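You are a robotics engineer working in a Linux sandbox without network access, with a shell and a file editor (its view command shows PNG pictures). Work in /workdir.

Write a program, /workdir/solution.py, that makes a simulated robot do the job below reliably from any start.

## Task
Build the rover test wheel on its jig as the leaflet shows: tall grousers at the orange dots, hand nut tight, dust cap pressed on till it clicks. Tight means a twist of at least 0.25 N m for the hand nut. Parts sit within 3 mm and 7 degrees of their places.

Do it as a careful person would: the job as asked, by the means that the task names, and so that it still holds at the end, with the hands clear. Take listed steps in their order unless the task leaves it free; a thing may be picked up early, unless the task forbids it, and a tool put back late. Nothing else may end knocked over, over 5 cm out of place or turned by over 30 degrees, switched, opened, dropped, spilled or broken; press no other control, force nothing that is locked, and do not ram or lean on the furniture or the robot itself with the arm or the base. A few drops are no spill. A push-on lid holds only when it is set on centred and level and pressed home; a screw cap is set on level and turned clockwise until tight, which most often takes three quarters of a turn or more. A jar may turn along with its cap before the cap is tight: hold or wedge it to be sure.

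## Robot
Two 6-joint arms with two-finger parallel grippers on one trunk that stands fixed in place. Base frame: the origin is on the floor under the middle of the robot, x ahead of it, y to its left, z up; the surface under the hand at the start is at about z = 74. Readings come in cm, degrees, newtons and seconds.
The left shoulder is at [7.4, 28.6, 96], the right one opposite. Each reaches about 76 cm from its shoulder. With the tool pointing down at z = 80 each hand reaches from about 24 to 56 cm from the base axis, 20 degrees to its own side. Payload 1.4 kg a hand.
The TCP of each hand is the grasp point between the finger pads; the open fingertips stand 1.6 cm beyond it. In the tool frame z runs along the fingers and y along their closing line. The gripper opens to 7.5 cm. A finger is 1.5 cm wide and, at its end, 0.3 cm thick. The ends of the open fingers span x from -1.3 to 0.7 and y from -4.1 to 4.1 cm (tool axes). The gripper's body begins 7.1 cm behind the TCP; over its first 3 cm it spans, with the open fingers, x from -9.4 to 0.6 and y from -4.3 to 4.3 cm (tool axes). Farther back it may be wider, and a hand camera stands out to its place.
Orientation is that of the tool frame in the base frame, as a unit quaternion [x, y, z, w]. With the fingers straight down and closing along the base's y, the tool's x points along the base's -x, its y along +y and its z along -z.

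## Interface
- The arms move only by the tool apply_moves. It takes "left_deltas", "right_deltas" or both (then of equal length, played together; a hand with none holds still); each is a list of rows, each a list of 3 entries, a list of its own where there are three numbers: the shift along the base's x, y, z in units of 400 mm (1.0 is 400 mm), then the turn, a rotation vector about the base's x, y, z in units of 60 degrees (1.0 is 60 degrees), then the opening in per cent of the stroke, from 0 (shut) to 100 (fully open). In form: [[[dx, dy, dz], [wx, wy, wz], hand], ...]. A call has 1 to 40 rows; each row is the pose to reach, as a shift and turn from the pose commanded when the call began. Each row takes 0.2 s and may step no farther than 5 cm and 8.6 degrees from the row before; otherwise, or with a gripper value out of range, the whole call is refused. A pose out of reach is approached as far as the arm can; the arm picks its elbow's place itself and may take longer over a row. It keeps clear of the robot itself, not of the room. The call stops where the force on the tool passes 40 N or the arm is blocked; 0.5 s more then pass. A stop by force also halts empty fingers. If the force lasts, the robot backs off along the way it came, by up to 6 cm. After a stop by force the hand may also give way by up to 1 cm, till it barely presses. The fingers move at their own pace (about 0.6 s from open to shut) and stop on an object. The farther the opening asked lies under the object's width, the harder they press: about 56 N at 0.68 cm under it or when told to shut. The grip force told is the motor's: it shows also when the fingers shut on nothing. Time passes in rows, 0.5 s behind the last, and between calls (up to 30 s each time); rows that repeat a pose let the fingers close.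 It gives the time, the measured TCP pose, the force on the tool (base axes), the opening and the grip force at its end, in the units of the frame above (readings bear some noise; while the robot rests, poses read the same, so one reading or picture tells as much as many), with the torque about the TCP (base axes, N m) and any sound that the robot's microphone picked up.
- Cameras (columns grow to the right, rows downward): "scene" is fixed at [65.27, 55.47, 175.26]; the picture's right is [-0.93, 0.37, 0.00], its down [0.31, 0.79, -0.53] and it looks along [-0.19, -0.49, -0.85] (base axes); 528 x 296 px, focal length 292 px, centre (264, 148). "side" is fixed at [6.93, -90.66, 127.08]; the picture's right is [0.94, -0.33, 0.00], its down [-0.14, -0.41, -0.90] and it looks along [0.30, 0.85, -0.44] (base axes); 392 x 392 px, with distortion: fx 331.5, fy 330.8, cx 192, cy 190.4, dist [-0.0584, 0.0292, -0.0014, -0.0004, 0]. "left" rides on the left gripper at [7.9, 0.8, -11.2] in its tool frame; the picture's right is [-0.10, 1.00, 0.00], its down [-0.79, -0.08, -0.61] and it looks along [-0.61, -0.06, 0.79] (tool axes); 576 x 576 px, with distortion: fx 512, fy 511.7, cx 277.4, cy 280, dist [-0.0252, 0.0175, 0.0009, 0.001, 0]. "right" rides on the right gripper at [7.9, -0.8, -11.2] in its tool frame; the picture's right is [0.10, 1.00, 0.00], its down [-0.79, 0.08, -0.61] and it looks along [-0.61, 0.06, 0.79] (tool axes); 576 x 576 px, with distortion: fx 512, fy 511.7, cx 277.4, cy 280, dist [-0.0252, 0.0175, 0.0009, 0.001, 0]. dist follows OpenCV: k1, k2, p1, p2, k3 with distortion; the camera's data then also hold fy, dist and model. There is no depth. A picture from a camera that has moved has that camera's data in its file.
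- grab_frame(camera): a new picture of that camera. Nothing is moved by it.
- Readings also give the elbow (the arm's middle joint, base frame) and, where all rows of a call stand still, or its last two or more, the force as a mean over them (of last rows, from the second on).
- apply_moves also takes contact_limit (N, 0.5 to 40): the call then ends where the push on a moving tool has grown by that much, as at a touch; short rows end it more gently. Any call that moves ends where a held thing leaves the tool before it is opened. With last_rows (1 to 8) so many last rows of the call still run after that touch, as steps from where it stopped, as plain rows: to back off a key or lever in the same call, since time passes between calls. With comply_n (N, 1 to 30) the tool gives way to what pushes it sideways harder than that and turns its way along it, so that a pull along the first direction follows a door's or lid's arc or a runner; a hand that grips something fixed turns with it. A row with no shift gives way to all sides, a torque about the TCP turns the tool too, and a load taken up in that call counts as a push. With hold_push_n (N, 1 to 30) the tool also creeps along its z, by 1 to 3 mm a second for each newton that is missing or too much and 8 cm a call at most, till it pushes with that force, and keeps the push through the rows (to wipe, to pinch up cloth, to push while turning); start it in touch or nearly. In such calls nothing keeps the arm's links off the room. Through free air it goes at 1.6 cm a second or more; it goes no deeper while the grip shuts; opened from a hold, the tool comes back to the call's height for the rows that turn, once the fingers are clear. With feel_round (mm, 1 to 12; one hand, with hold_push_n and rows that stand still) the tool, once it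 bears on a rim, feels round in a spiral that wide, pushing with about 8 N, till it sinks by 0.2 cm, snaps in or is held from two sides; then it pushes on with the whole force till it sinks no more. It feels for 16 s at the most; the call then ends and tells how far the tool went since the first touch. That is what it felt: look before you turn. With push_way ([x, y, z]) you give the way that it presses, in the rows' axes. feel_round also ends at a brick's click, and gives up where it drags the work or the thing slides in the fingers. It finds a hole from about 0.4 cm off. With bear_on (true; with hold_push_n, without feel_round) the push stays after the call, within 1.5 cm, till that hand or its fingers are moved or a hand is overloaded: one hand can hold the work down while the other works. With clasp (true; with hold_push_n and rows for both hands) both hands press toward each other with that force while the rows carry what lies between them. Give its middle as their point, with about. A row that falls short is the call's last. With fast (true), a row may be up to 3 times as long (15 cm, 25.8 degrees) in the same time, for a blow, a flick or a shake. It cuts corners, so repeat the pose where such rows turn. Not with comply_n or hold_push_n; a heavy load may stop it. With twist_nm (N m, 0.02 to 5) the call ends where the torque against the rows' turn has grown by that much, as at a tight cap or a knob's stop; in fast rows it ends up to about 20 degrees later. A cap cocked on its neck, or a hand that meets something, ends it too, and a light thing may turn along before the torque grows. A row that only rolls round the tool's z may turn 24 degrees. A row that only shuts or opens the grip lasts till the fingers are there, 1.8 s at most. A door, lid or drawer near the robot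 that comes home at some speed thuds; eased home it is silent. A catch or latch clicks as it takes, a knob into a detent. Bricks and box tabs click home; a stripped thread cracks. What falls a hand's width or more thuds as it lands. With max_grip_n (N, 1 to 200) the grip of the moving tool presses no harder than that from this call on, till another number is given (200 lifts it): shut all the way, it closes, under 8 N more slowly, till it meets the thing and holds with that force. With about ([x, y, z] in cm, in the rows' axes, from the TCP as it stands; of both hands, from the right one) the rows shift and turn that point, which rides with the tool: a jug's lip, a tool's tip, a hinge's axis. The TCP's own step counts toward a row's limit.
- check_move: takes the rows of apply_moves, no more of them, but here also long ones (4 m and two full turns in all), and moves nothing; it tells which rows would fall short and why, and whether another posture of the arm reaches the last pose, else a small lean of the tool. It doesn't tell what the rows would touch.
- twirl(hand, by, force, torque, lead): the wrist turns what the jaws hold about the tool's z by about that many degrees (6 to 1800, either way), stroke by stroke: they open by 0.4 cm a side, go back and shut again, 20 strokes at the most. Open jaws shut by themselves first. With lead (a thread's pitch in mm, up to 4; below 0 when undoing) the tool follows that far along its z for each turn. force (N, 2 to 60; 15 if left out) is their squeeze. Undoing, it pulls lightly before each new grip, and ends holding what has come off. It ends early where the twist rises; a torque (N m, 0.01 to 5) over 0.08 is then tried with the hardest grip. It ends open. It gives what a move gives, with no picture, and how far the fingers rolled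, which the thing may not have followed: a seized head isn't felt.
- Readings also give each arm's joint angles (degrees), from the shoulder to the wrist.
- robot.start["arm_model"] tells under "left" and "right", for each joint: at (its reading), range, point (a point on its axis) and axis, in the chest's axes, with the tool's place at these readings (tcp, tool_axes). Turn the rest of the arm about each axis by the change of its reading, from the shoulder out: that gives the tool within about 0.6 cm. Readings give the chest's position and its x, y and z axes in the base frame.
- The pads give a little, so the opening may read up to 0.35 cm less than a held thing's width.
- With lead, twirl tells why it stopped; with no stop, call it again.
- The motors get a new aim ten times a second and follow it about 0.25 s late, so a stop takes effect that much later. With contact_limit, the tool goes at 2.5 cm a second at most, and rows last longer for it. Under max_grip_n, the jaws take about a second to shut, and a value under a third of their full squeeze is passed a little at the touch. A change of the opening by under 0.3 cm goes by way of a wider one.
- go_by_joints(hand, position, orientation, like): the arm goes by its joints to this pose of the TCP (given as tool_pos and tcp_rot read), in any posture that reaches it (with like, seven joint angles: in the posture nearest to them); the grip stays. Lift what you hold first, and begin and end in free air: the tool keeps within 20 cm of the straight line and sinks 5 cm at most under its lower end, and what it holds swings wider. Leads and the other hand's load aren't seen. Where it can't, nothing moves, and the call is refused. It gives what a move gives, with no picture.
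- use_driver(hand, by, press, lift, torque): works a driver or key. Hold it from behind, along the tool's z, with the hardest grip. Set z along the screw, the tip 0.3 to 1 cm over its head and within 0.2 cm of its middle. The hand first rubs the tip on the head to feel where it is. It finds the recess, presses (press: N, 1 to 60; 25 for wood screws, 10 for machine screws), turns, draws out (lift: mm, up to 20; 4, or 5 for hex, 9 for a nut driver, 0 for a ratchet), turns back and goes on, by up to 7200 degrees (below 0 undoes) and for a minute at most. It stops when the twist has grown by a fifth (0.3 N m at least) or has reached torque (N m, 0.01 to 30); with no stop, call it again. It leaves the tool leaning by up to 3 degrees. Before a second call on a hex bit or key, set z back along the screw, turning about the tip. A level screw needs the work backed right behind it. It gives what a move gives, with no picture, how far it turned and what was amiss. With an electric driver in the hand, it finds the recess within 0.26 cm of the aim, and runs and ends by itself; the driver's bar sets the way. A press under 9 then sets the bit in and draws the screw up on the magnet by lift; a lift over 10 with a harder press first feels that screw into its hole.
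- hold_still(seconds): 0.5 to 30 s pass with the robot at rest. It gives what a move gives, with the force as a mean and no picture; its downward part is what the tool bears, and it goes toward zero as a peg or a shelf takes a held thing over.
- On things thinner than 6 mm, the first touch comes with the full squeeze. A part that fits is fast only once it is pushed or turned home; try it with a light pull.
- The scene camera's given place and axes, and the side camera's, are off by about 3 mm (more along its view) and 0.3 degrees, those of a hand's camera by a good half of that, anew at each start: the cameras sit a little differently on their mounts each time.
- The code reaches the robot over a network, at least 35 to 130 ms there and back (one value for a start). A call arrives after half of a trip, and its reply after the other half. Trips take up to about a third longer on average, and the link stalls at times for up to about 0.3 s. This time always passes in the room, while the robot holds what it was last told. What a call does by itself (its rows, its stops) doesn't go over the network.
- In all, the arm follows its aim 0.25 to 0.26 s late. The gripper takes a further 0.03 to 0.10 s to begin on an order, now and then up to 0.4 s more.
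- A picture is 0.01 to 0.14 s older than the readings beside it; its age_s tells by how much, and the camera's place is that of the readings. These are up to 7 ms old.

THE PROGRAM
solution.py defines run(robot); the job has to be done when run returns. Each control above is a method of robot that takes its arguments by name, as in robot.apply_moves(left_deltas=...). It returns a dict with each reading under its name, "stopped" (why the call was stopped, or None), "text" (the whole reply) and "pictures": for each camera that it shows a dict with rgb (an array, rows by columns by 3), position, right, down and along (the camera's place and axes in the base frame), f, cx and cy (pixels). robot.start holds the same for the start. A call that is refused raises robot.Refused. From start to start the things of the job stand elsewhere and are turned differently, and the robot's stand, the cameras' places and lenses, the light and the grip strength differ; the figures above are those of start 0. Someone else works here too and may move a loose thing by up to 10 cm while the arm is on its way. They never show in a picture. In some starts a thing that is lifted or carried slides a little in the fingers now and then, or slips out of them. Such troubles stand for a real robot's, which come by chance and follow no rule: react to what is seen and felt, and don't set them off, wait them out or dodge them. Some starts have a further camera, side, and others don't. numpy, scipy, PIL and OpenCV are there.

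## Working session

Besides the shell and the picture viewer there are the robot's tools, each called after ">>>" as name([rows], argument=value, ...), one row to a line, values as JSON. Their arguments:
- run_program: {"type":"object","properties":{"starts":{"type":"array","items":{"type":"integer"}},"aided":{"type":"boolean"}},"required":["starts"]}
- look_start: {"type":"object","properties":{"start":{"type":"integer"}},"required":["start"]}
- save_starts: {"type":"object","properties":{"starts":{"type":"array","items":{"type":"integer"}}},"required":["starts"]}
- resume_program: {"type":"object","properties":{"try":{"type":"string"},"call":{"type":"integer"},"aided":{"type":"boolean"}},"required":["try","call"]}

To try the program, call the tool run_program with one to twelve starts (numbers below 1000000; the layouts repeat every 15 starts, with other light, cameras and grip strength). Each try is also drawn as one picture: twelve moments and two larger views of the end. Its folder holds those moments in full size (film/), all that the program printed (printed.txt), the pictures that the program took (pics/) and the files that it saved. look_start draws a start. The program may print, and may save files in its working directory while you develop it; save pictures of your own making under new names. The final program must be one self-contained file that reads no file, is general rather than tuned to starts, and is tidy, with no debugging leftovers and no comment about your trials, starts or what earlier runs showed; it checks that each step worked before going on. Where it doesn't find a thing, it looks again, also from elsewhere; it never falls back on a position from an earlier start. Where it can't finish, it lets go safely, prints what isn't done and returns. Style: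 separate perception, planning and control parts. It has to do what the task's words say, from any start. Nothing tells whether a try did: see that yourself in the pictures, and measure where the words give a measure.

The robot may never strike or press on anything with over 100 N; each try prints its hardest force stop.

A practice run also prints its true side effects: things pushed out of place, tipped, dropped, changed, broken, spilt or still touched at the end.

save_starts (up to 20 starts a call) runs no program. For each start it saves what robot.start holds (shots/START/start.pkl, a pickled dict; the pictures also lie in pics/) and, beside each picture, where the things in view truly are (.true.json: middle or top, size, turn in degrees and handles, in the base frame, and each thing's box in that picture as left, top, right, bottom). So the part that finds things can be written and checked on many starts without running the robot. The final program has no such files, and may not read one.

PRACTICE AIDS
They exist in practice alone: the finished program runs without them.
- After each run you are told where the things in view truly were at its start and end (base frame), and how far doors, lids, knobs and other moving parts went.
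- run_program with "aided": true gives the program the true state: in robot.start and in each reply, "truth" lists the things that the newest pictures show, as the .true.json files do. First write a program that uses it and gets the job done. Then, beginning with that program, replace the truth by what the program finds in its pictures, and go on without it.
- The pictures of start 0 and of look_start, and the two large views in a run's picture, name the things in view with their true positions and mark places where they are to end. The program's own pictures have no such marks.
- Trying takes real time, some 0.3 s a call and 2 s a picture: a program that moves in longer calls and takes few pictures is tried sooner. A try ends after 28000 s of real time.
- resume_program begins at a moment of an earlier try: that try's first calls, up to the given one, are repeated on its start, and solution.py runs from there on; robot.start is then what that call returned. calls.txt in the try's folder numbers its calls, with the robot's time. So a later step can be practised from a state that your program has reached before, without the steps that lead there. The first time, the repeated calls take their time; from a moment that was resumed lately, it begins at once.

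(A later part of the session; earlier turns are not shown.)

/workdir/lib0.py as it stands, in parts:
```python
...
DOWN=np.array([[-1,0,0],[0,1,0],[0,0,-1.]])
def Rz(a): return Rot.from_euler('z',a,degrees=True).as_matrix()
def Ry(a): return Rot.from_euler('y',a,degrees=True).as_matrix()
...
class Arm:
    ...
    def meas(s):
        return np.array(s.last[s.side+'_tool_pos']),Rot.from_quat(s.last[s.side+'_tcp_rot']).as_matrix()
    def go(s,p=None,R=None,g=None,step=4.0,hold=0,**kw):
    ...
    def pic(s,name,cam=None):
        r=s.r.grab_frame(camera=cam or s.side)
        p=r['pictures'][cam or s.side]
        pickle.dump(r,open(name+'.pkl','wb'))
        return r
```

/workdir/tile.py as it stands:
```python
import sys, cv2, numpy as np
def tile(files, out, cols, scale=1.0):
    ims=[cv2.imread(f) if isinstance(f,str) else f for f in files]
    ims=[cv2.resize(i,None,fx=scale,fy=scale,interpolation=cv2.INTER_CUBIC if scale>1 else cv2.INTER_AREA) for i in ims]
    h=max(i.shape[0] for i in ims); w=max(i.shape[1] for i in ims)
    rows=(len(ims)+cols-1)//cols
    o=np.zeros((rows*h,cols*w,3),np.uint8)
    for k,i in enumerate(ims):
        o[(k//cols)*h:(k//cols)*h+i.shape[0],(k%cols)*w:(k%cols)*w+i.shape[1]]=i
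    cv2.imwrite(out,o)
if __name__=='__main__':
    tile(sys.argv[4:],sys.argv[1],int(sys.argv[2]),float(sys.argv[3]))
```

```bash
cd /workdir; cat > kin0.py <<'E'
import numpy as np, pickle
from scipy.spatial.transform import Rotation as Rot
from lib0 import *
J=[0,1,3,4,5,6]
def skew(a): return np.array([[0,-a[2],a[1]],[a[2],0,-a[0]],[-a[1],a[0],0.]])
class Kin:
    def __init__(s,start,side):
        m=start['arm_model'][side]
        c=np.array(start['chest position']); A=np.array(start['chest axes']).T
        s.q0=np.array(m['at'])[J]; s.lim=np.array(m['range'])[J]
        s.pt=np.array(m['point'])[J]@A.T+c; s.ax=np.array(m['axis'])[J]@A.T
        s.ax/=np.linalg.norm(s.ax,axis=1)[:,None]
        s.p0=A@np.array(m['tcp'])+c; s.R0=Rot.from_matrix(A@np.array(m['tool_axes']).T).as_matrix()
        s.K=[skew(a) for a in s.ax]; s.K2=[k@k for k in s.K]
    def fk(s,q,full=False):
        R=np.eye(3); t=np.zeros(3); P=[];A=[]
        for i in range(6):
            P.append(R@s.pt[i]+t); A.append(R@s.ax[i])
            a=np.radians(q[i]-s.q0[i]); Ri=np.eye(3)+np.sin(a)*s.K[i]+(1-np.cos(a))*s.K2[i]
            t=t+R@(s.pt[i]-Ri@s.pt[i]); R=R@Ri
        p=R@s.p0+t; R=R@s.R0
        return (p,R,np.array(P),np.array(A)) if full else (p,R)
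    def ik(s,p,R,q):
        q=np.array(q,float)
        for it in range(60):
            pp,RR,P,A=s.fk(q,True)
            e=np.r_[p-pp,20*Rot.from_matrix(R@RR.T).as_rotvec()]
            if np.linalg.norm(e)<0.01: return q,0
            Jm=np.vstack([np.cross(A,pp-P).T,20*A.T])
            dq=np.degrees(np.linalg.solve(Jm.T@Jm+0.5*np.eye(6),Jm.T@e))
            dq*=min(1,20/np.abs(dq).max())
            q=np.clip(q+dq,s.lim[:,0],s.lim[:,1])
        return q,np.linalg.norm(e)
if __name__=='__main__':
    st=pickle.load(open('shots/0/start.pkl','rb'))
    np.set_printoptions(precision=2,suppress=True,linewidth=150)
    for side in ('left','right'):
        k=Kin(st,side)
        p,R,P,A=k.fk([0,0,90,0,90,0],True); print(side,p,R,P,A,sep='\n')
    for i in range(21):
        r=pickle.load(open(f'runs/003_start0/v{i:02d}.pkl','rb'))['read']
        side='left' if i<12 else 'right'
        k=Kin(st,side)
        p,R=k.fk(np.array(r[side+'_joint angles'])[J])
        print(p-r[side+'_tool_pos'],Rot.from_matrix(R@Rot.from_quat(r[side+'_tcp_rot']).as_matrix().T).as_rotvec(degrees=True))
    k=Kin(st,'right')
    for pitch in (20,0,-15,-30,-45,-60,-75,-90):
        out=[]
        for z in (76,80,85,90,95,100,105):
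            ok=[]
            q=np.array([0,30,80,50,90,0.])
            for x in range(10,85):
                q2,e=k.ik(np.array([x,-30,z]),Ry(pitch)@DOWN,q)
                if e==0: ok.append(x-6)
            out.append((z,min(ok),max(ok)) if ok else None)
        print(pitch,out)
E
python3 kin0.py
```

```text
left
[ 56.5   30.04 123.98]
[[-0. -0.  1.]
 [ 0.  1.  0.]
 [-1.  0. -0.]]
[[  5.98  30.01  91.89]
 [  7.98  30.01  95.98]
 [  7.97  30.02 122.38]
 [ 32.48  30.02 128.38]
 [ 39.88  30.03 132.33]
 [ 43.41  30.03 128.38]]
[[ 0.  0. -1.]
 [-0.  1.  0.]
 [-0.  1.  0.]
 [-0.  1.  0.]
 [-0. -0.  1.]
 [-1. -0. -0.]]
right
[ 56.54 -29.96 123.98]
[[ 0. -0.  1.]
 [-0.  1.  0.]
 [-1. -0.  0.]]
[[  6.   -29.99  91.89]
 [  8.01 -29.98  95.98]
 [  8.   -29.98 122.37]
 [ 32.5  -29.98 128.38]
 [ 39.91 -29.97 132.33]
 [ 43.43 -29.97 128.38]]
[[ 0.  0.  1.]
 [-0.  1.  0.]
 [-0.  1. -0.]
 [-0.  1. -0.]
 [ 0.  0. -1.]
 [ 1.  0.  0.]]
[-0.02  0.02 -0.02] [-0.01  0.1   0.02]
[-0.04  0.04 -0.03] [-0.01  0.02  0.08]
[-0.01  0.02 -0.04] [ 0.05 -0.    0.01]
[0.   0.03 0.03] [-0.01 -0.06 -0.04]
[-0.03  0.04 -0.04] [0.01 0.05 0.01]
[-0.01  0.04  0.01] [-0.09 -0.02  0.04]
[-0.05 -0.02  0.  ] [ 0.01 -0.01 -0.02]
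[ 0.    0.01 -0.01] [-0.04 -0.02  0.02]
[ 0.01  0.01 -0.04] [ 0.03 -0.06  0.07]
[-0.04  0.06 -0.01] [ 0.06 -0.04 -0.11]
[-0.03 -0.   -0.04] [ 0.01  0.01 -0.01]
[ 0.02  0.06 -0.04] [ 0.09  0.04 -0.02]
[ 0.    0.01 -0.05] [-0.03 -0.02 -0.02]
[ 0.01  0.02 -0.02] [-0.09 -0.06  0.06]
[-0.03  0.02 -0.02] [-0.02 -0.01  0.02]
[ 0.02  0.04 -0.04] [0.01 0.01 0.  ]
[-0.01  0.07 -0.06] [-0.02  0.1   0.17]
[ 0.03  0.03 -0.01] [-0.03 -0.04 -0.04]
[ 0.01  0.01 -0.02] [0.07 0.01 0.05]
[-0.02  0.04 -0.03] [-0.05  0.03 -0.02]
[ 0.01  0.02 -0.02] [-0.02 -0.06  0.09]
20 [(76, 4, 40), (80, 4, 39), (85, 4, 37), (90, 4, 33), (95, 4, 26), None, None]
0 [(76, 6, 49), (80, 4, 48), (85, 4, 47), (90, 4, 45), (95, 4, 41), (100, 10, 35), None]
-15 [(76, 12, 55), (80, 6, 54), (85, 4, 53), (90, 4, 52), (95, 4, 50), (100, 7, 46), (105, 12, 41)]
-30 [(76, 19, 61), (80, 15, 61), (85, 7, 60), (90, 4, 58), (95, 4, 56), (100, 5, 54), (105, 8, 50)]
-45 [(76, 25, 67), (80, 24, 67), (85, 14, 66), (90, 11, 65), (95, 7, 63), (100, 4, 61), (105, 5, 58)]
-60 [(76, 32, 72), (80, 30, 72), (85, 28, 72), (90, 18, 71), (95, 16, 70), (100, 11, 68), (105, 4, 65)]
-75 [(76, 46, 74), (80, 42, 75), (85, 34, 75), (90, 32, 75), (95, 22, 74), (100, 19, 73), (105, 15, 71)]
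-90 [(76, 58, 75), (80, 57, 76), (85, 53, 77), (90, 47, 77), (95, 34, 77), (100, 24, 76), (105, 22, 75)]
```

```bash
cd /workdir; cat lib0.py > solution.py; sed -n '4,/^if __name__/p' kin0.py | head -n -1 >> solution.py; cat >> solution.py <<'E'
def run(robot):
    R=Arm(robot,'right'); L=Arm(robot,'left')
    K={'left':Kin(robot.start,'left'),'right':Kin(robot.start,'right')}
    k=[0]
    def view(A,target,dist,yaw,pitch):
        cam=np.array([7.9,0.8 if A.side=='left' else -0.8,-11.2])
        d=np.array([-0.40,0,0.916])
        q=np.array(A.last[A.side+'_joint angles'])[J]
        while True:
            Rt=Rz(yaw)@Ry(pitch)@DOWN
            p=np.array(target)-Rt@(cam+d*dist)
            q2,e=K[A.side].ik(p,Rt,q)
            if e==0 and abs(q2[3])<85 and q2[2]>12: break
            pitch-=3
            if pitch<-50: print('no',target); return
        A.go(p,Rt,hold=2)
        if 'out of reach' in A.last['text']:
            print('SHORT'); A.p,A.R=A.meas()
        r=A.pic(f'v{k[0]:02d}'); r['read']=A.last; pickle.dump(r,open(f'v{k[0]:02d}.pkl','wb')); k[0]+=1
        return r
    L.go([28,30,100]); R.go([24,-36,100])
    view(L,[46.6,38.4,81],30,0,15)
    view(L,[46.6,38.4,81],20,0,20)
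    view(L,[46.6,38.4,81],20,40,0)
    view(L,[46.6,38.4,81],20,-40,0)
    view(L,[39,38.4,81],18,0,20)
    view(L,[39,38.4,79],22,0,-25)
    view(L,[46.6,30,81],18,60,0)
    view(L,[35.7,17.1,80],18,0,20)
    view(L,[35.7,17.1,80],18,-30,0)
    view(L,[38,11.7,77],23,0,-15)
    view(L,[45,0,84],25,-30,10)
    view(L,[45,0,84],22,-60,-20)
    L.go([28,30,100],DOWN)
    view(R,[45,0,84],25,30,10)
    view(R,[45,0,84],22,0,-20)
    view(R,[45,0,84],22,60,-30)
    view(R,[29.5,-0.6,76],24,30,10)
    view(R,[41.3,-20.1,76],22,0,10)
    view(R,[53,-20.3,76],20,0,-10)
    view(R,[47,-36.3,76],30,0,15)
    view(R,[47,-36.3,76],19,0,-15)
    view(R,[47,-36.3,76],27,0,0)
    view(R,[32.4,-12.1,80],18,0,20)
E
```

```text
(no output)
```

>>> run_program(starts=[0])

```text
start 0: the program ran to its end; ended at 55 s after 47 calls; force stops 0; side effects: none; picture: runs/004_start0/film.png
truly, at the start (base frame, cm): hub spacer middle [29.5, -0.6, 75.8], turned -131.0 degrees; wheel drum middle [46.6, 38.4, 78.0], turned -111.0 degrees; tall grouser middle [26.5, 8.8, 77.8], turned -94.0 degrees; short grouser middle [32.4, -12.1, 77.8], turned 113.0 degrees; tall grouser middle [35.7, 17.1, 77.8], turned 169.0 degrees; short grouser middle [32.6, -19.2, 77.8], turned -139.0 degrees; tall grouser middle [23.0, 22.8, 76.8], turned 69.0 degrees; short grouser middle [29.7, -22.8, 77.8], turned -180.0 degrees; tall grouser middle [31.6, 25.6, 77.8], turned -67.0 degrees; short grouser middle [24.0, -26.2, 77.8], turned -171.0 degrees; tall grouser middle [32.3, 33.1, 77.8], turned -7.0 degrees; short grouser middle [32.9, -37.7, 77.8], turned -88.0 degrees; wheel cover middle [47.0, -36.3, 75.8], turned -90.0 degrees; thick washer middle [53.0, -20.3, 76.3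], turned -90.0 degrees; hand nut middle [41.3, -20.1, 75.9], turned 11.0 degrees; dust cap middle [38.0, 11.7, 75.8], turned 94.0 degrees
truly, at the end (base frame, cm): hub spacer middle [29.5, -0.6, 75.8], turned -131.0 degrees; wheel drum middle [46.6, 38.4, 78.0], turned -111.0 degrees; tall grouser middle [26.5, 8.8, 77.8], turned -94.0 degrees; short grouser middle [32.4, -12.1, 77.8], turned 113.0 degrees; tall grouser middle [35.7, 17.1, 77.8], turned 169.0 degrees; short grouser middle [32.6, -19.2, 77.8], turned -139.0 degrees; tall grouser middle [23.0, 22.8, 76.8], turned 69.0 degrees; short grouser middle [29.7, -22.8, 77.8], turned -180.0 degrees; tall grouser middle [31.6, 25.6, 77.8], turned -67.0 degrees; short grouser middle [24.0, -26.2, 77.8], turned -171.0 degrees; tall grouser middle [32.3, 33.1, 77.8], turned -7.0 degrees; short grouser middle [32.9, -37.7, 77.8], turned -88.0 degrees; wheel cover middle [47.0, -36.3, 75.8], turned -90.0 degrees; thick washer middle [53.0, -20.3, 76.3], turned -90.0 degrees; hand nut middle [41.3, -20.1, 75.9], turned 11.0 degrees; dust cap middle [38.0, 11.7, 75.8], turned 94.0 degrees
.15 -0.2  -0.21] F [9.7, 1.7, -0.3] [-0.04, 0.07, 0.06] w 7.5 t 15.2 None []
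left cmd [34.4  37.6  86.73] err [-0.   -0.06 -0.09] [0.09 0.51 0.14] F [2.4, -0.1, 0.2] [0.03, 0.02, 0.05] w 7.5 t 17.4 None []
left cmd [47.64 30.21 86.29] err [-0.08  0.32  0.07] [ 0.37 -0.18  0.1 ] F [-4.5, -1.2, -0.7] [0.06, -0.05, 0.01] w 7.5 t 20.2 None []
left cmd [38.17 16.3  84.73] err [ 0.06 -0.01 -0.05] [ 0.08 -0.19  0.45] F [-0.2, 0.3, 0.1] [-0.01, 0.0, 0.01] w 7.5 t 22.9 None []
left cmd [35.91 16.06 85.29] err [ 0.03 -0.06 -0.21] [-0.24  0.42  0.45] F [3.1, -1.0, 0.0] [-0.02, 0.03, 0.07] w 7.5 t 24.9 None []
left cmd [34.19 10.9  86.2 ] err [-0.05  0.03 -0.14] [ 0.03  0.3  -0.23] F [3.0, -1.0, 0.7] [0.0, 0.03, 0.0] w 7.5 t 26.9 None []
left cmd [41.39  1.16 95.29] err [-0.04  0.2  -0.02] [ 0.15 -0.22  0.52] F [-4.9, 3.9, -2.7] [-0.03, -0.05, 0.03] w 7.5 t 28.8 None []
left cmd [42.35  2.98 92.1 ] err [-0.2  -0.   -0.35] [0.3  0.16 0.21] F [2.5, -2.8, 0.2] [0.09, 0.02, 0.08] w 7.5 t 30.8 None []
left cmd [ 28.  30. 100.] err [-0.06 -0.17 -0.06] [-0.23 -0.11 -0.46] F [-2.0, -0.2, -1.7] [-0.06, -0.06, -0.06] w 7.5 t 33.1 None []
right cmd [41.39 -1.16 95.29] err [-0.04 -0.01  0.18] [ 0.21  0.11 -0.13] F [-3.6, -3.0, -1.3] [0.04, -0.01, 0.01] w 7.5 t 36.1 None []
right cmd [41.09  0.8  92.1 ] err [-0.04 -0.07 -0.36] [-0.15  0.42  0.21] F [2.3, 1.9, -0.8] [0.01, 0.02, 0.02] w 7.5 t 38.1 None []
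right cmd [41.68 -4.15 91.3 ] err [-0.12  0.03 -0.23] [-0.33  0.26 -0.07] F [1.9, 1.4, -0.4] [-0.07, 0.04, -0.06] w 7.5 t 40.8 None []
right cmd [29.27  0.19 86.92] err [ 0.1  -0.15  0.21] [ 0.26 -0.31 -0.12] F [-2.4, -3.1, -0.4] [0.03, 0.01, 0.02] w 7.5 t 43.2 None []
right cmd [ 41.97 -19.3   84.97] err [-0.16  0.14  0.38] [ 0.1  -0.36 -0.12] F [-9.8, -2.8, -0.5] [0.01, -0.08, -0.04] w 7.5 t 45.4 None []
right cmd [ 51.67 -19.5   82.99] err [-0.18  0.23  0.41] [ 0.24 -0.33 -0.09] F [-0.1, 0.3, 0.6] [0.01, 0.05, -0.01] w 7.5 t 47.0 None []
right cmd [ 43.76 -35.5   92.47] err [-0.23 -0.11 -0.37] [-0.01  0.55 -0.23] F [-2.0, 1.0, -2.1] [-0.03, -0.03, -0.04] w 7.5 t 49.3 None []
right cmd [ 45.68 -35.5   82.07] err [ 0.03 -0.16 -0.21] [-0.11  0.64 -0.01] F [3.8, 0.0, -0.2] [-0.03, 0.05, -0.03] w 7.5 t 50.9 None []
right cmd [ 44.1  -35.5   89.53] err [-0.2  -0.1   0.05] [ 0.46 -0.23  0.11] F [-7.6, -0.9, -2.0] [0.0, 0.0, 0.05] w 7.5 t 52.3 None []
right cmd [ 34.87 -11.3   84.73] err [ 0.05 -0.21  0.07] [ 0.02 -0.42  0.11] F [2.4, 1.6, -0.5] [-0.05, 0.0, 0.04] w 7.5 t 54.7 None []
```

```bash
cd /workdir; python3 - <<'E'
import pickle,cv2
from tile import tile
ims=[list(pickle.load(open(f'runs/004_start0/v{k:02d}.pkl','rb'))['pictures'].values())[0]['rgb'][:,:,::-1].copy() for k in range(22)]
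tile([i[:470] for i in ims[:12]],'v/a.png',3,1)
tile([i[:400] for i in ims[12:]],'v/b.png',3,1)
E
```

```text
(no output)
```

View /workdir/v/a.png

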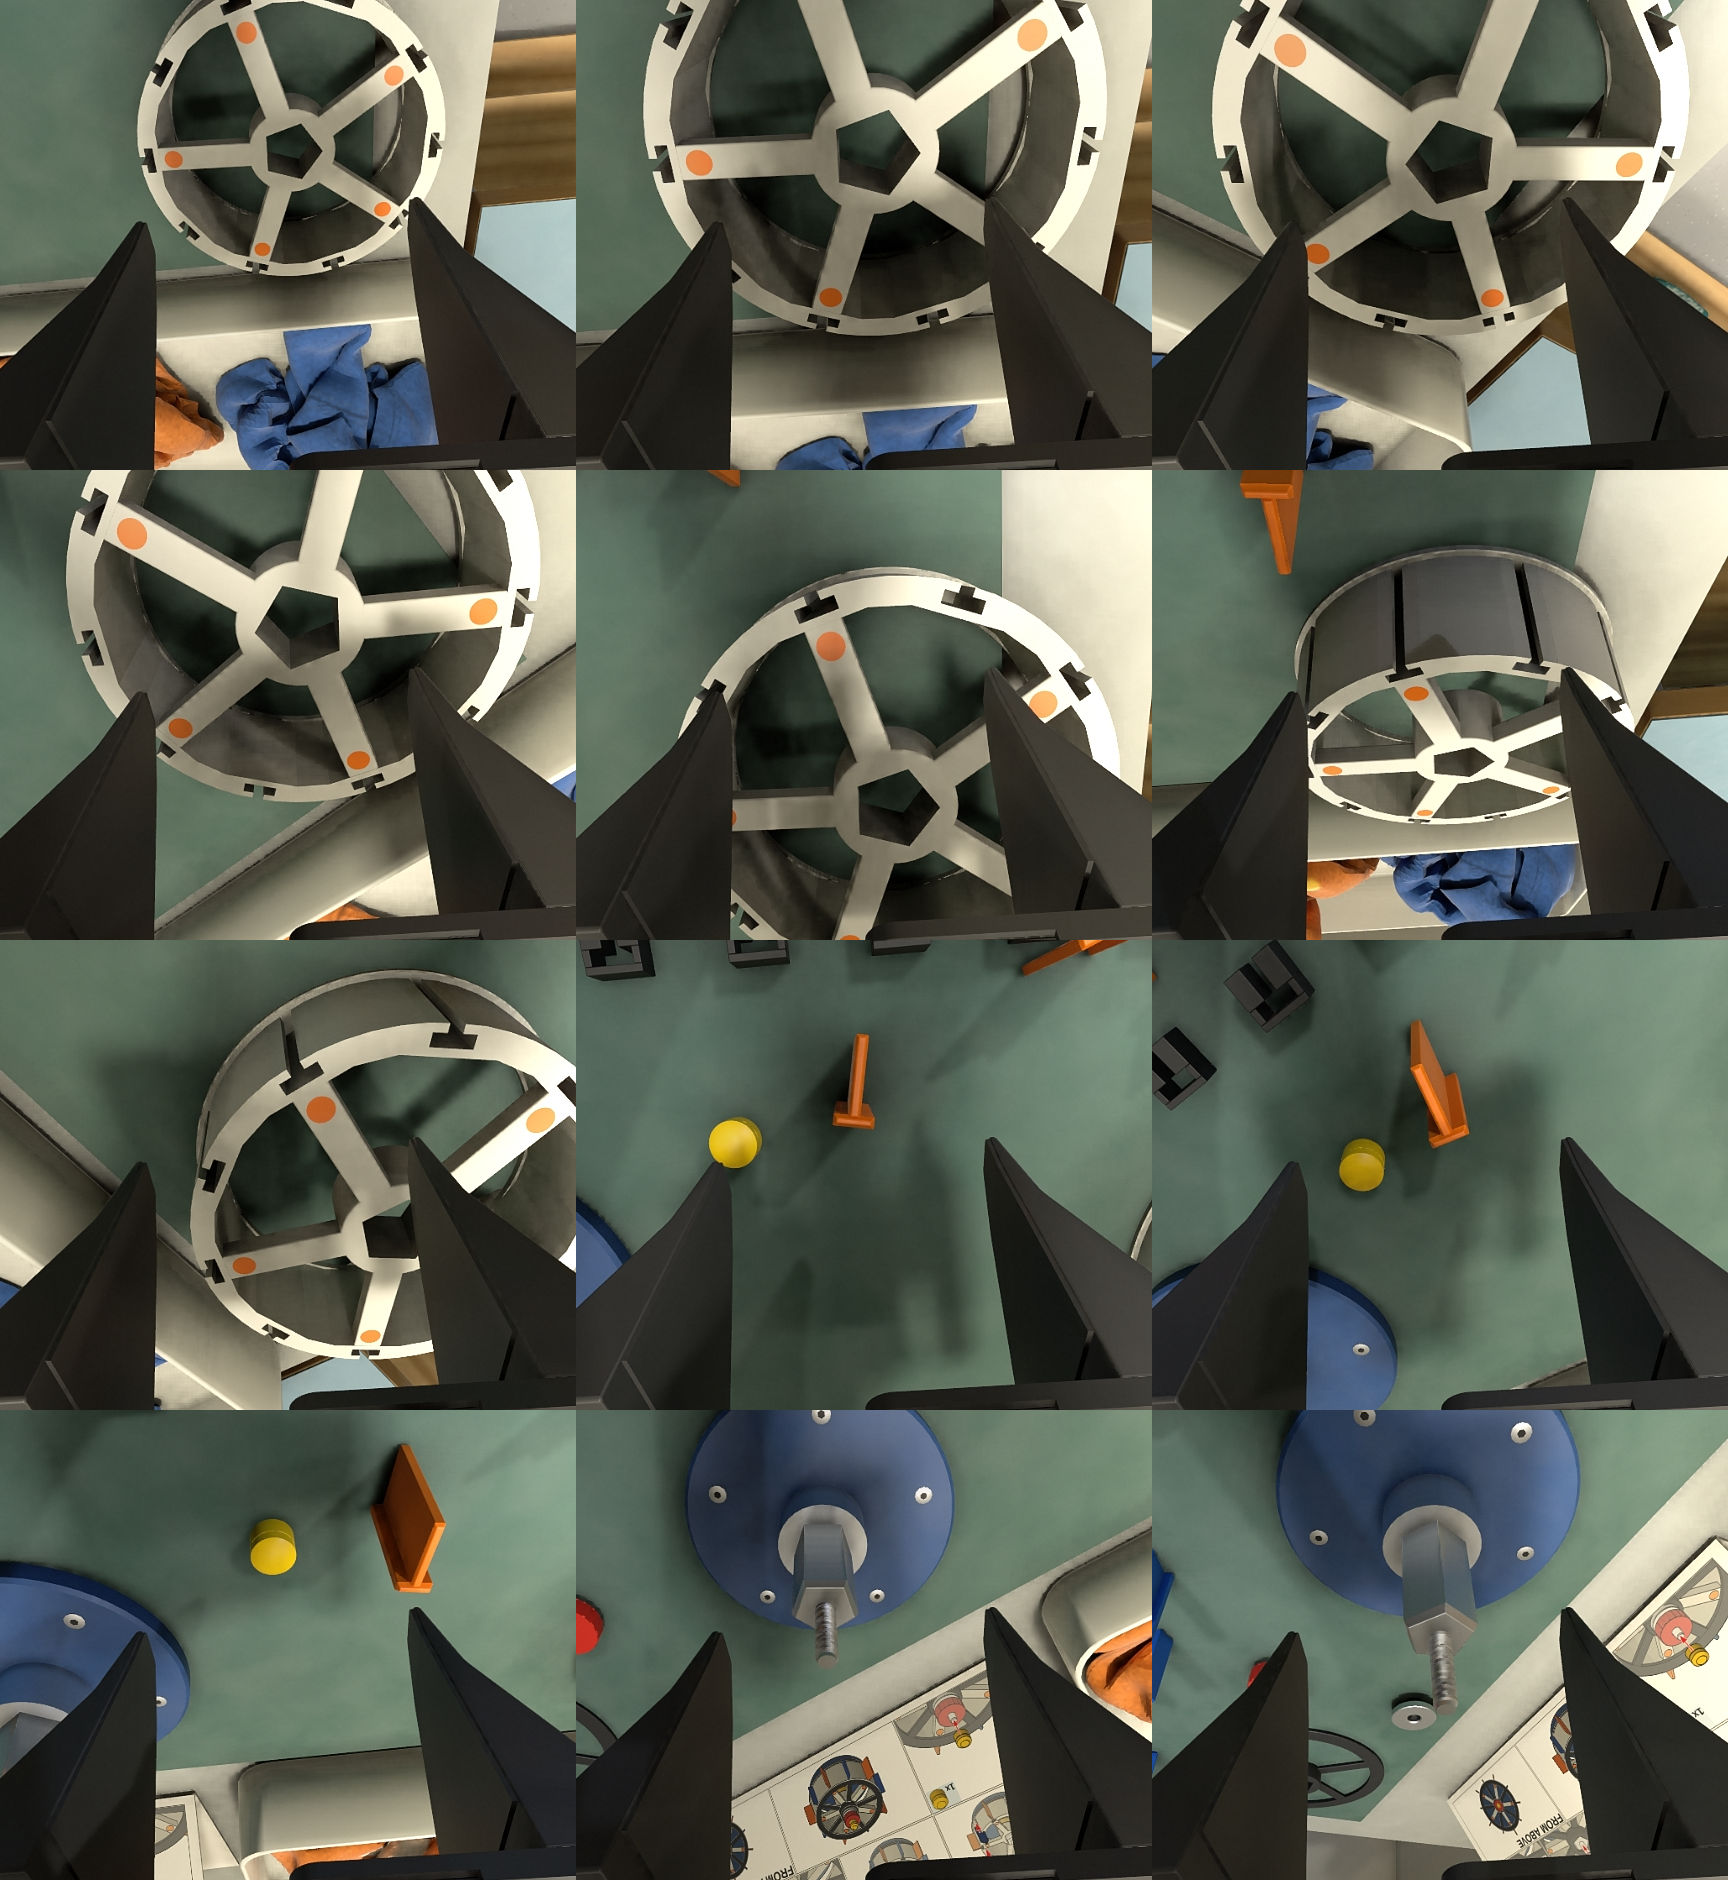

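View /workdir/v/b.png

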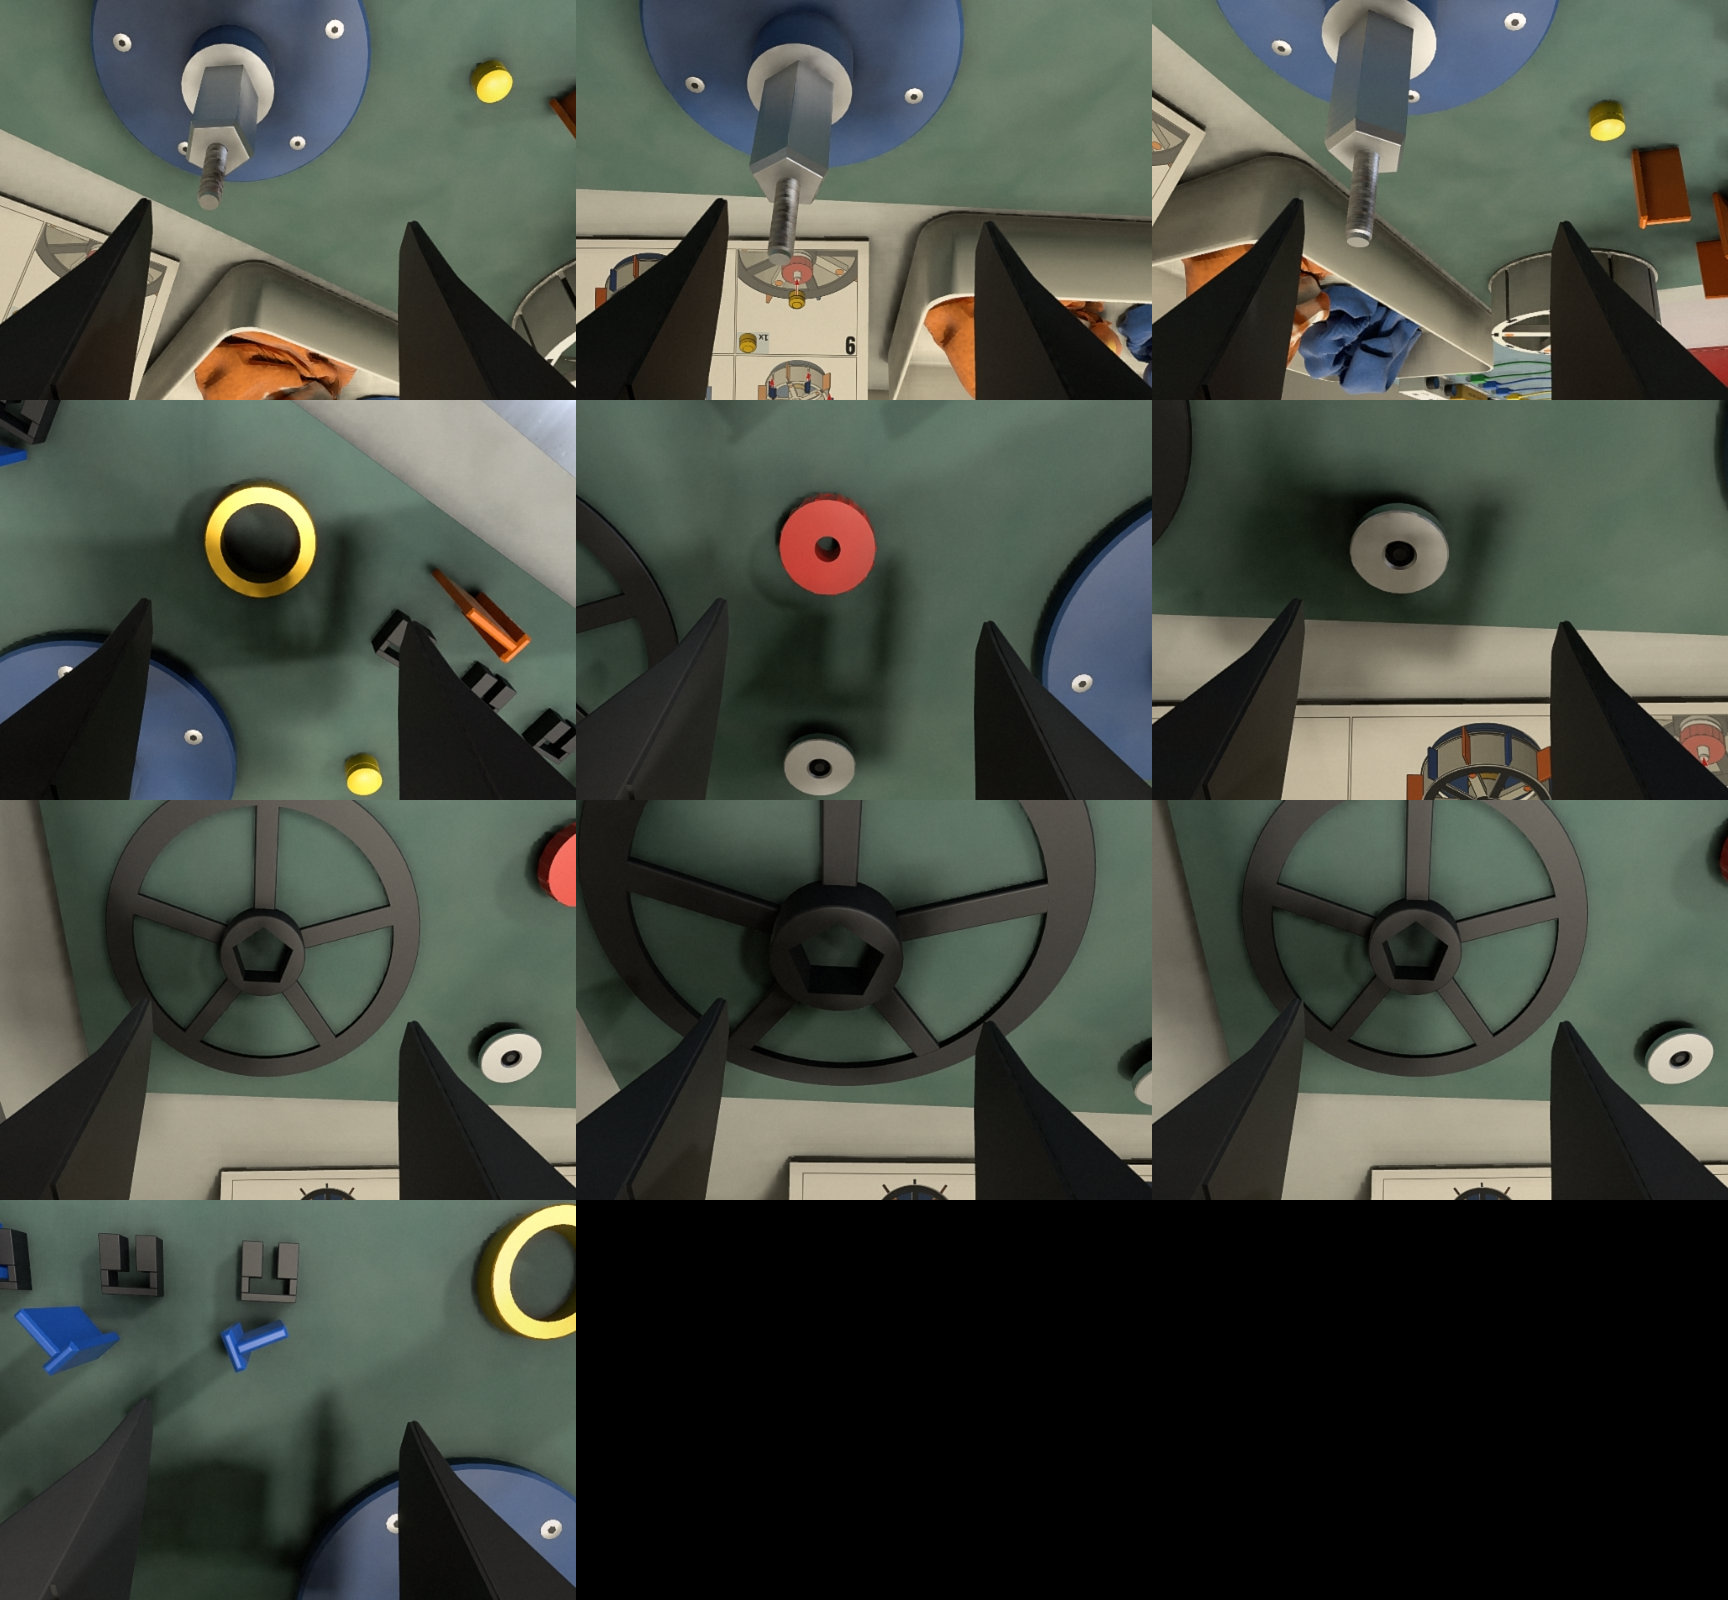

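```bash
cd /workdir; ls -l --time-style=full-iso runs/004_start0/ | sed -n '2,6p;28,32p'; python3 - <<'E'
import pickle,cv2,numpy as np
from tile import tile
ims=[list(pickle.load(open(f'runs/004_start0/v{k:02d}.pkl','rb'))['pictures'].values())[0]['rgb'][:,:,::-1].copy() for k in range(22)]
def c(k,x,y,s=60,z=4): return cv2.resize(ims[k][y-s:y+s,x-s:x+s],None,fx=z,fy=z,interpolation=cv2.INTER_CUBIC)
tile([c(7,280,145),c(8,285,145),c(9,410,110,80,3),c(14,505,185),c(21,70,135),c(21,260,110,80,3),c(4,245,140,30,8),c(4,388,130,30,8),c(5,250,190,40,6),c(13,212,210,80,3),c(14,215,175,80,3),c(14,455,120,30,8)],'v/a.png',4,0.9)
E
```

```text
-rw-r--r-- 1 agent agent     995 1970-01-01 00:00:00.000000000 +0000 calls.txt
drwxr-xr-x 2 agent agent    4096 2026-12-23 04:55:43.350558858 +0000 film
-rw-r--r-- 1 agent agent 1133259 1970-01-01 00:00:00.000000000 +0000 film.png
drwxr-xr-x 2 agent agent    4096 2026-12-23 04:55:36.445976787 +0000 pics
-rw-r--r-- 1 agent agent    3336 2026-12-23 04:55:35.223571528 +0000 printed.txt
-rw-r--r-- 1 agent agent  998008 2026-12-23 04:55:33.627692613 +0000 v20.pkl
-rw-r--r-- 1 agent agent  998005 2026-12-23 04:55:36.462728736 +0000 v21.pkl
```

View /workdir/v/a.png

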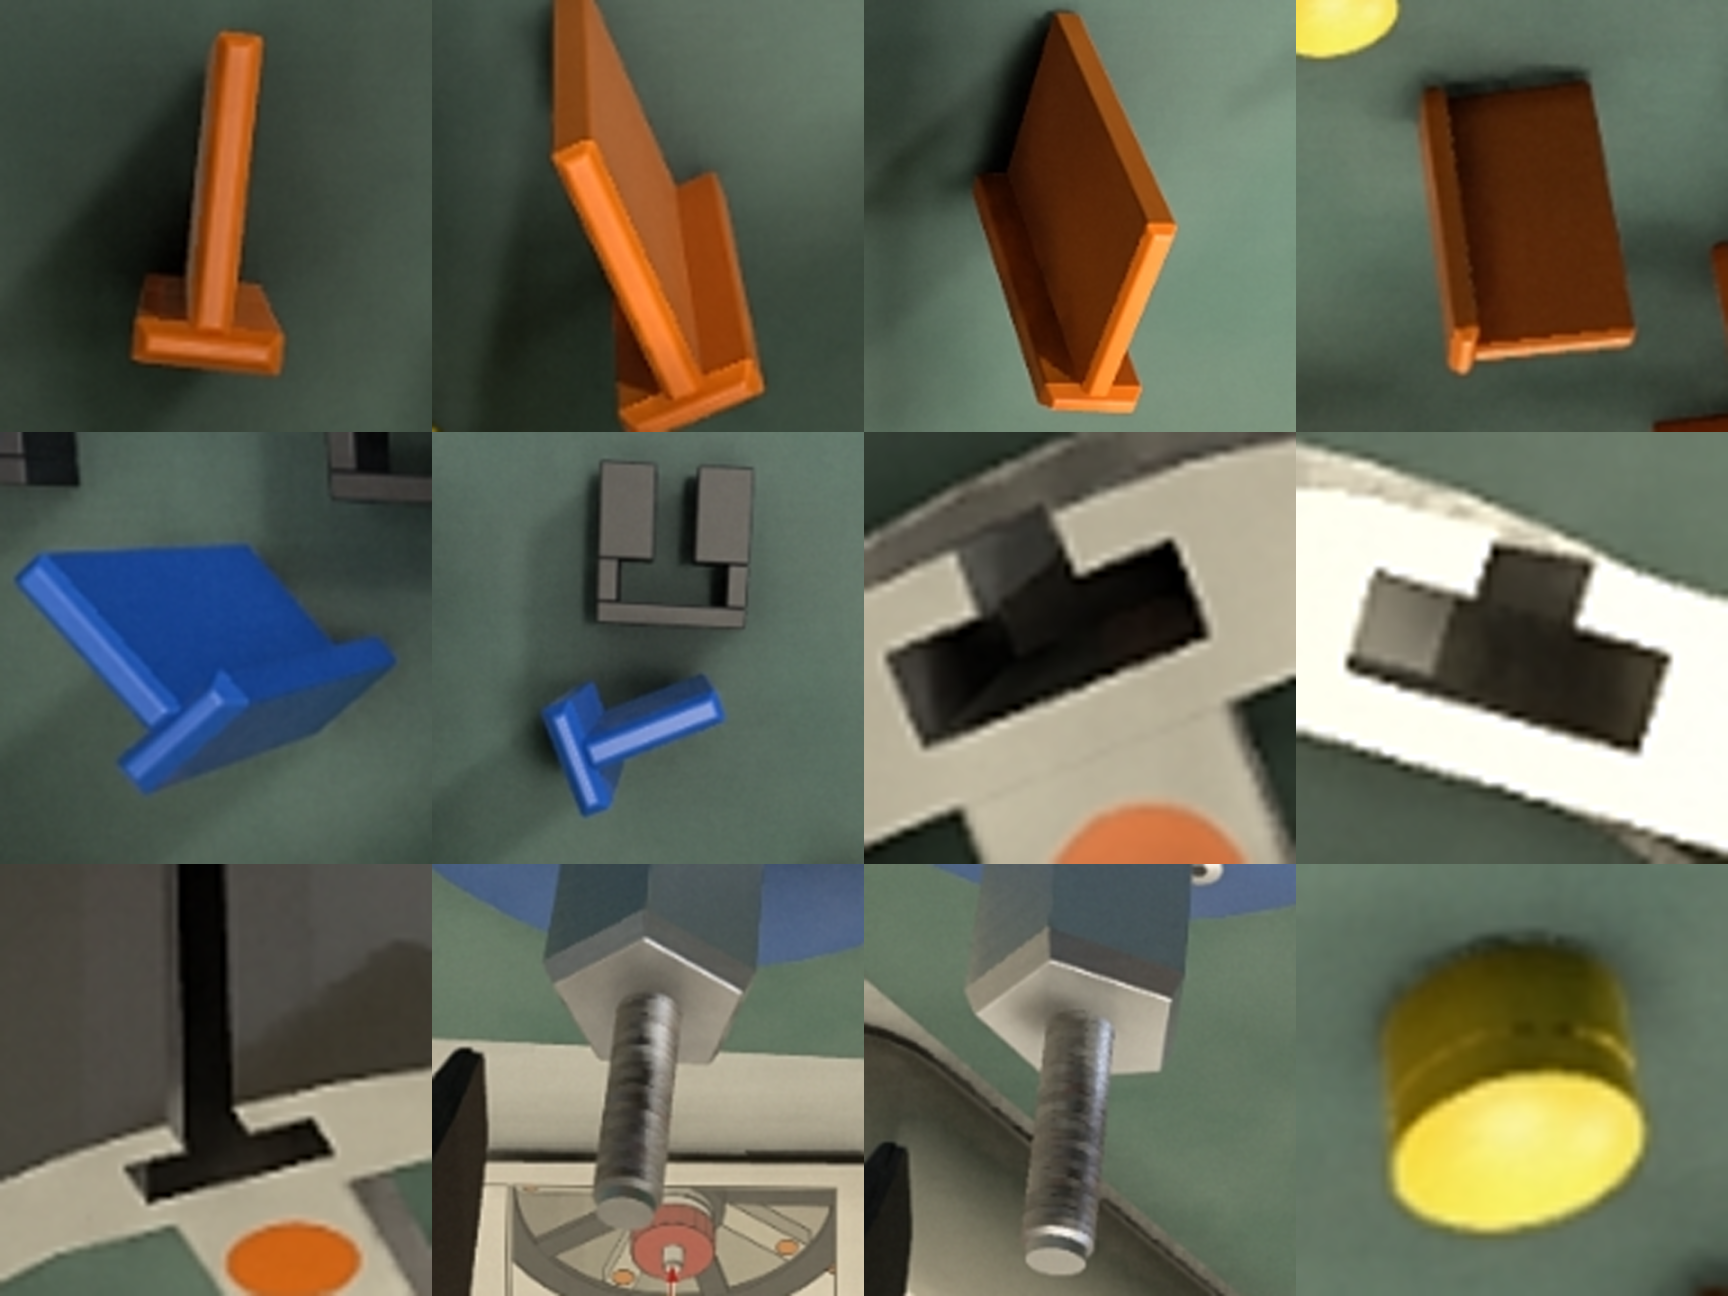

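```bash
cd /workdir
cat > cal.py <<'E'
# offline measuring tools
import numpy as np, cv2, pickle
from scipy.spatial.transform import Rotation as Rot
from scipy.spatial import ConvexHull
from scipy.optimize import least_squares
np.set_printoptions(precision=3,suppress=True,linewidth=170)
def pose(R=np.eye(3),p=(0,0,0)):
    T=np.eye(4);T[:3,:3]=R;T[:3,3]=p;return T
def vec2T(v): return pose(Rot.from_rotvec(v[3:],degrees=True).as_matrix(),v[:3])
def T2vec(T): return np.r_[T[:3,3],Rot.from_matrix(T[:3,:3]).as_rotvec(degrees=True)]
inv=np.linalg.inv
def tf(T,P): return np.asarray(P)@T[:3,:3].T+T[:3,3]
def yawT(p,a): return pose(Rot.from_euler('z',a,degrees=True).as_matrix(),p)
class View:
    def __init__(s,p):
        s.rgb=p['rgb']; s.im=cv2.GaussianBlur(s.rgb.astype(np.float32),(0,0),0.6)
        s.T=pose(Rot.from_matrix(np.c_[p['right'],p['down'],p['along']]).as_matrix(),p['position'])
        s.f=np.array([p['f'],p.get('fy',p['f'])]); s.c=np.array([p['cx'],p['cy']]); s.d=np.array(p.get('dist',np.zeros(5)))
        s.K=np.array([[s.f[0],0,s.c[0]],[0,s.f[1],s.c[1]],[0,0,1]])
    def proj(s,P):
        x=P[...,0]/P[...,2];y=P[...,1]/P[...,2];r=x*x+y*y;k1,k2,p1,p2,k3=s.d
        g=1+r*(k1+r*(k2+r*k3))
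        return np.stack([x*g+2*p1*x*y+p2*(r+2*x*x),y*g+p1*(r+2*y*y)+2*p2*x*y],-1)*s.f+s.c
    def ray(s,u):
        x=cv2.undistortPoints(np.array(u,float).reshape(-1,1,2),s.K,s.d).reshape(-1,2); return np.c_[x,np.ones(len(x))]
    def search(s,u,n,r,ch=None,thr=4):
        t=np.arange(-r-1,r+1.01,0.5); q=(u[:,None]+t[None,:,None]*n[:,None]).astype(np.float32)
        pr=cv2.remap(s.im,q[...,0],q[...,1],cv2.INTER_LINEAR,borderMode=cv2.BORDER_REPLICATE)
        g=pr[:,:-2]-pr[:,2:]; t=t[1:-1]
        g=np.linalg.norm(g,axis=2)/1.73 if ch is None else g@np.array(ch,float)
        pk=(g[:,1:-1]>=g[:,:-2])&(g[:,1:-1]>g[:,2:])&(g[:,1:-1]>thr)
        sc=np.where(pk,np.sqrt(np.abs(g[:,1:-1]))*np.exp(-0.5*(t[1:-1]/(0.7*r))**2),0)
        i=sc.argmax(1)+1; k=np.arange(len(u)); a,b,c=g[k,i-1],g[k,i],g[k,i+1]
        off=t[i]+0.25*(a-c)/np.minimum(a-2*b+c,-1e-6)
        ok=(sc.max(1)>0)&(u>3).all(1)&(u[:,0]<s.rgb.shape[1]-4)&(u[:,1]<s.rgb.shape[0]-4)
        return off,ok
def load(f):
    r=pickle.load(open(f,'rb')); side=list(r['pictures'])[0]; v=View(r['pictures'][side]); v.side=side; v.read=r.get('read'); return v
def seg(a,b,n):
    a=np.array(a,float);b=np.array(b,float);t=(np.arange(n)+1)/(n+1)
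    return np.c_[a+t[:,None]*(b-a),np.tile((b-a)/np.linalg.norm(b-a),(n,1))]
def arc(r,z,a0,a1,n,c=(0,0)):
    a=np.radians(a0+(a1-a0)*(np.arange(n)+.5)/n); s=np.sign(a1-a0)
    return np.c_[c[0]+r*np.cos(a),c[1]+r*np.sin(a),np.full(n,z),-s*np.sin(a),s*np.cos(a),0*a]
def rep(E,n,a0=0):
    out=[]
    for k in range(n):
        R=yawT((0,0,0),a0+360*k/n)[:3,:3]; out.append(np.c_[E[:,:3]@R.T,E[:,3:]@R.T])
    return np.vstack(out)
def hidden(P,cam,verts):
    eq=ConvexHull(verts).equations; d=cam-P
    a=P@eq[:,:3].T+eq[:,3]+0.01; b=d@eq[:,:3].T
    with np.errstate(all='ignore'): t=-a/b
    lo=np.where(b<0,t,0).max(1); hi=np.where(b>0,t,1).min(1)
    return np.maximum(lo,0)<np.minimum(hi,1)
def fingermask(v):
    m=np.zeros(v.rgb.shape[:2],np.uint8)
    for p in ([(138,214),(162,222),(164,576),(0,576),(0,345),(85,275)],[(402,196),(422,192),(470,250),(576,315),(576,576),(440,576),(402,270)],[(0,445),(576,430),(576,576),(0,576)]):
        p=np.array(p)
        if v.side=='right': p=np.c_[555-p[:,0],p[:,1]]; p[p[:,0]<0,0]=0; p[p[:,0]==555,0]=576
        cv2.fillPoly(m,[p.astype(np.int32)],1)
    return m
def draw(v,pts,z=2,col=(0,0,255),im=None):
    if im is None: im=cv2.resize(v.rgb[:,:,::-1],None,fx=z,fy=z,interpolation=cv2.INTER_CUBIC)
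    for u in pts:
        if np.abs(u).max()<3000: cv2.circle(im,tuple(np.round(((u+.5)*z-.5)*16).astype(int).tolist()),16,col,-1,cv2.LINE_AA,4)
    return im
E
cat > m_drum.py <<'E'
from cal import *
V=[load(f'runs/004_start0/v{k:02d}.pkl') for k in range(22)]
st=pickle.load(open('shots/0/start.pkl','rb'))
for s in range(15):
  st=pickle.load(open(f'shots/{s}/start.pkl','rb'))
  for side in ('left',):
    v=View(st['pictures'][side]); Tt=pose(Rot.from_quat(st[side+'_tcp_rot']).as_matrix(),st[side+'_tool_pos'])
    if s<5: print(s,side,T2vec(inv(Tt)@v.T),v.f,v.c,v.d)
v=V[0]; im=v.rgb.astype(float)
m=((im[...,0]>150)&(im[...,0]-im[...,2]>90)&(im[...,1]<0.85*im[...,0])).astype(np.uint8)
n,l,stt,c=cv2.connectedComponentsWithStats(m); c=c[(stt[:,4]>100)&(stt[:,4]<600)]; c=c[c[:,1]<300]; print(c)
T=inv(v.T)@yawT((46.6,38.4,75),-111)
print(v.proj(tf(T,[[6.8*np.cos(a),6.8*np.sin(a),6] for a in np.radians(np.arange(5)*72)])))
E
python3 m_drum.py
```

```text
0 left [  7.884   0.842 -11.115 -28.254 -31.311  91.74 ] [512.  511.7] [277.4 280. ] [-0.025  0.018  0.001  0.001  0.   ]
1 left [  7.97    0.771 -11.127 -28.498 -31.254  91.731] [512.  511.7] [277.4 280. ] [-0.025  0.018  0.001  0.001  0.   ]
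2 left [  7.941   0.75  -11.146 -28.457 -31.399  91.856] [512.  511.7] [277.4 280. ] [-0.025  0.018  0.001  0.001  0.   ]
3 left [  7.829   0.779 -11.121 -28.494 -31.356  91.703] [512.  511.7] [277.4 280. ] [-0.025  0.018  0.001  0.001  0.   ]
4 left [  7.846   0.772 -11.189 -28.472 -31.358  91.707] [512.  511.7] [277.4 280. ] [-0.025  0.018  0.001  0.001  0.   ]
[[246.039  32.301]
 [393.427  75.204]
 [560.213  94.265]
 [173.149 159.   ]
 [382.063 208.792]
 [261.911 248.911]]
[[175.051 117.226]
 [233.344 232.167]
 [359.115 226.729]
 [411.759 105.803]
 [290.214  17.101]]
```

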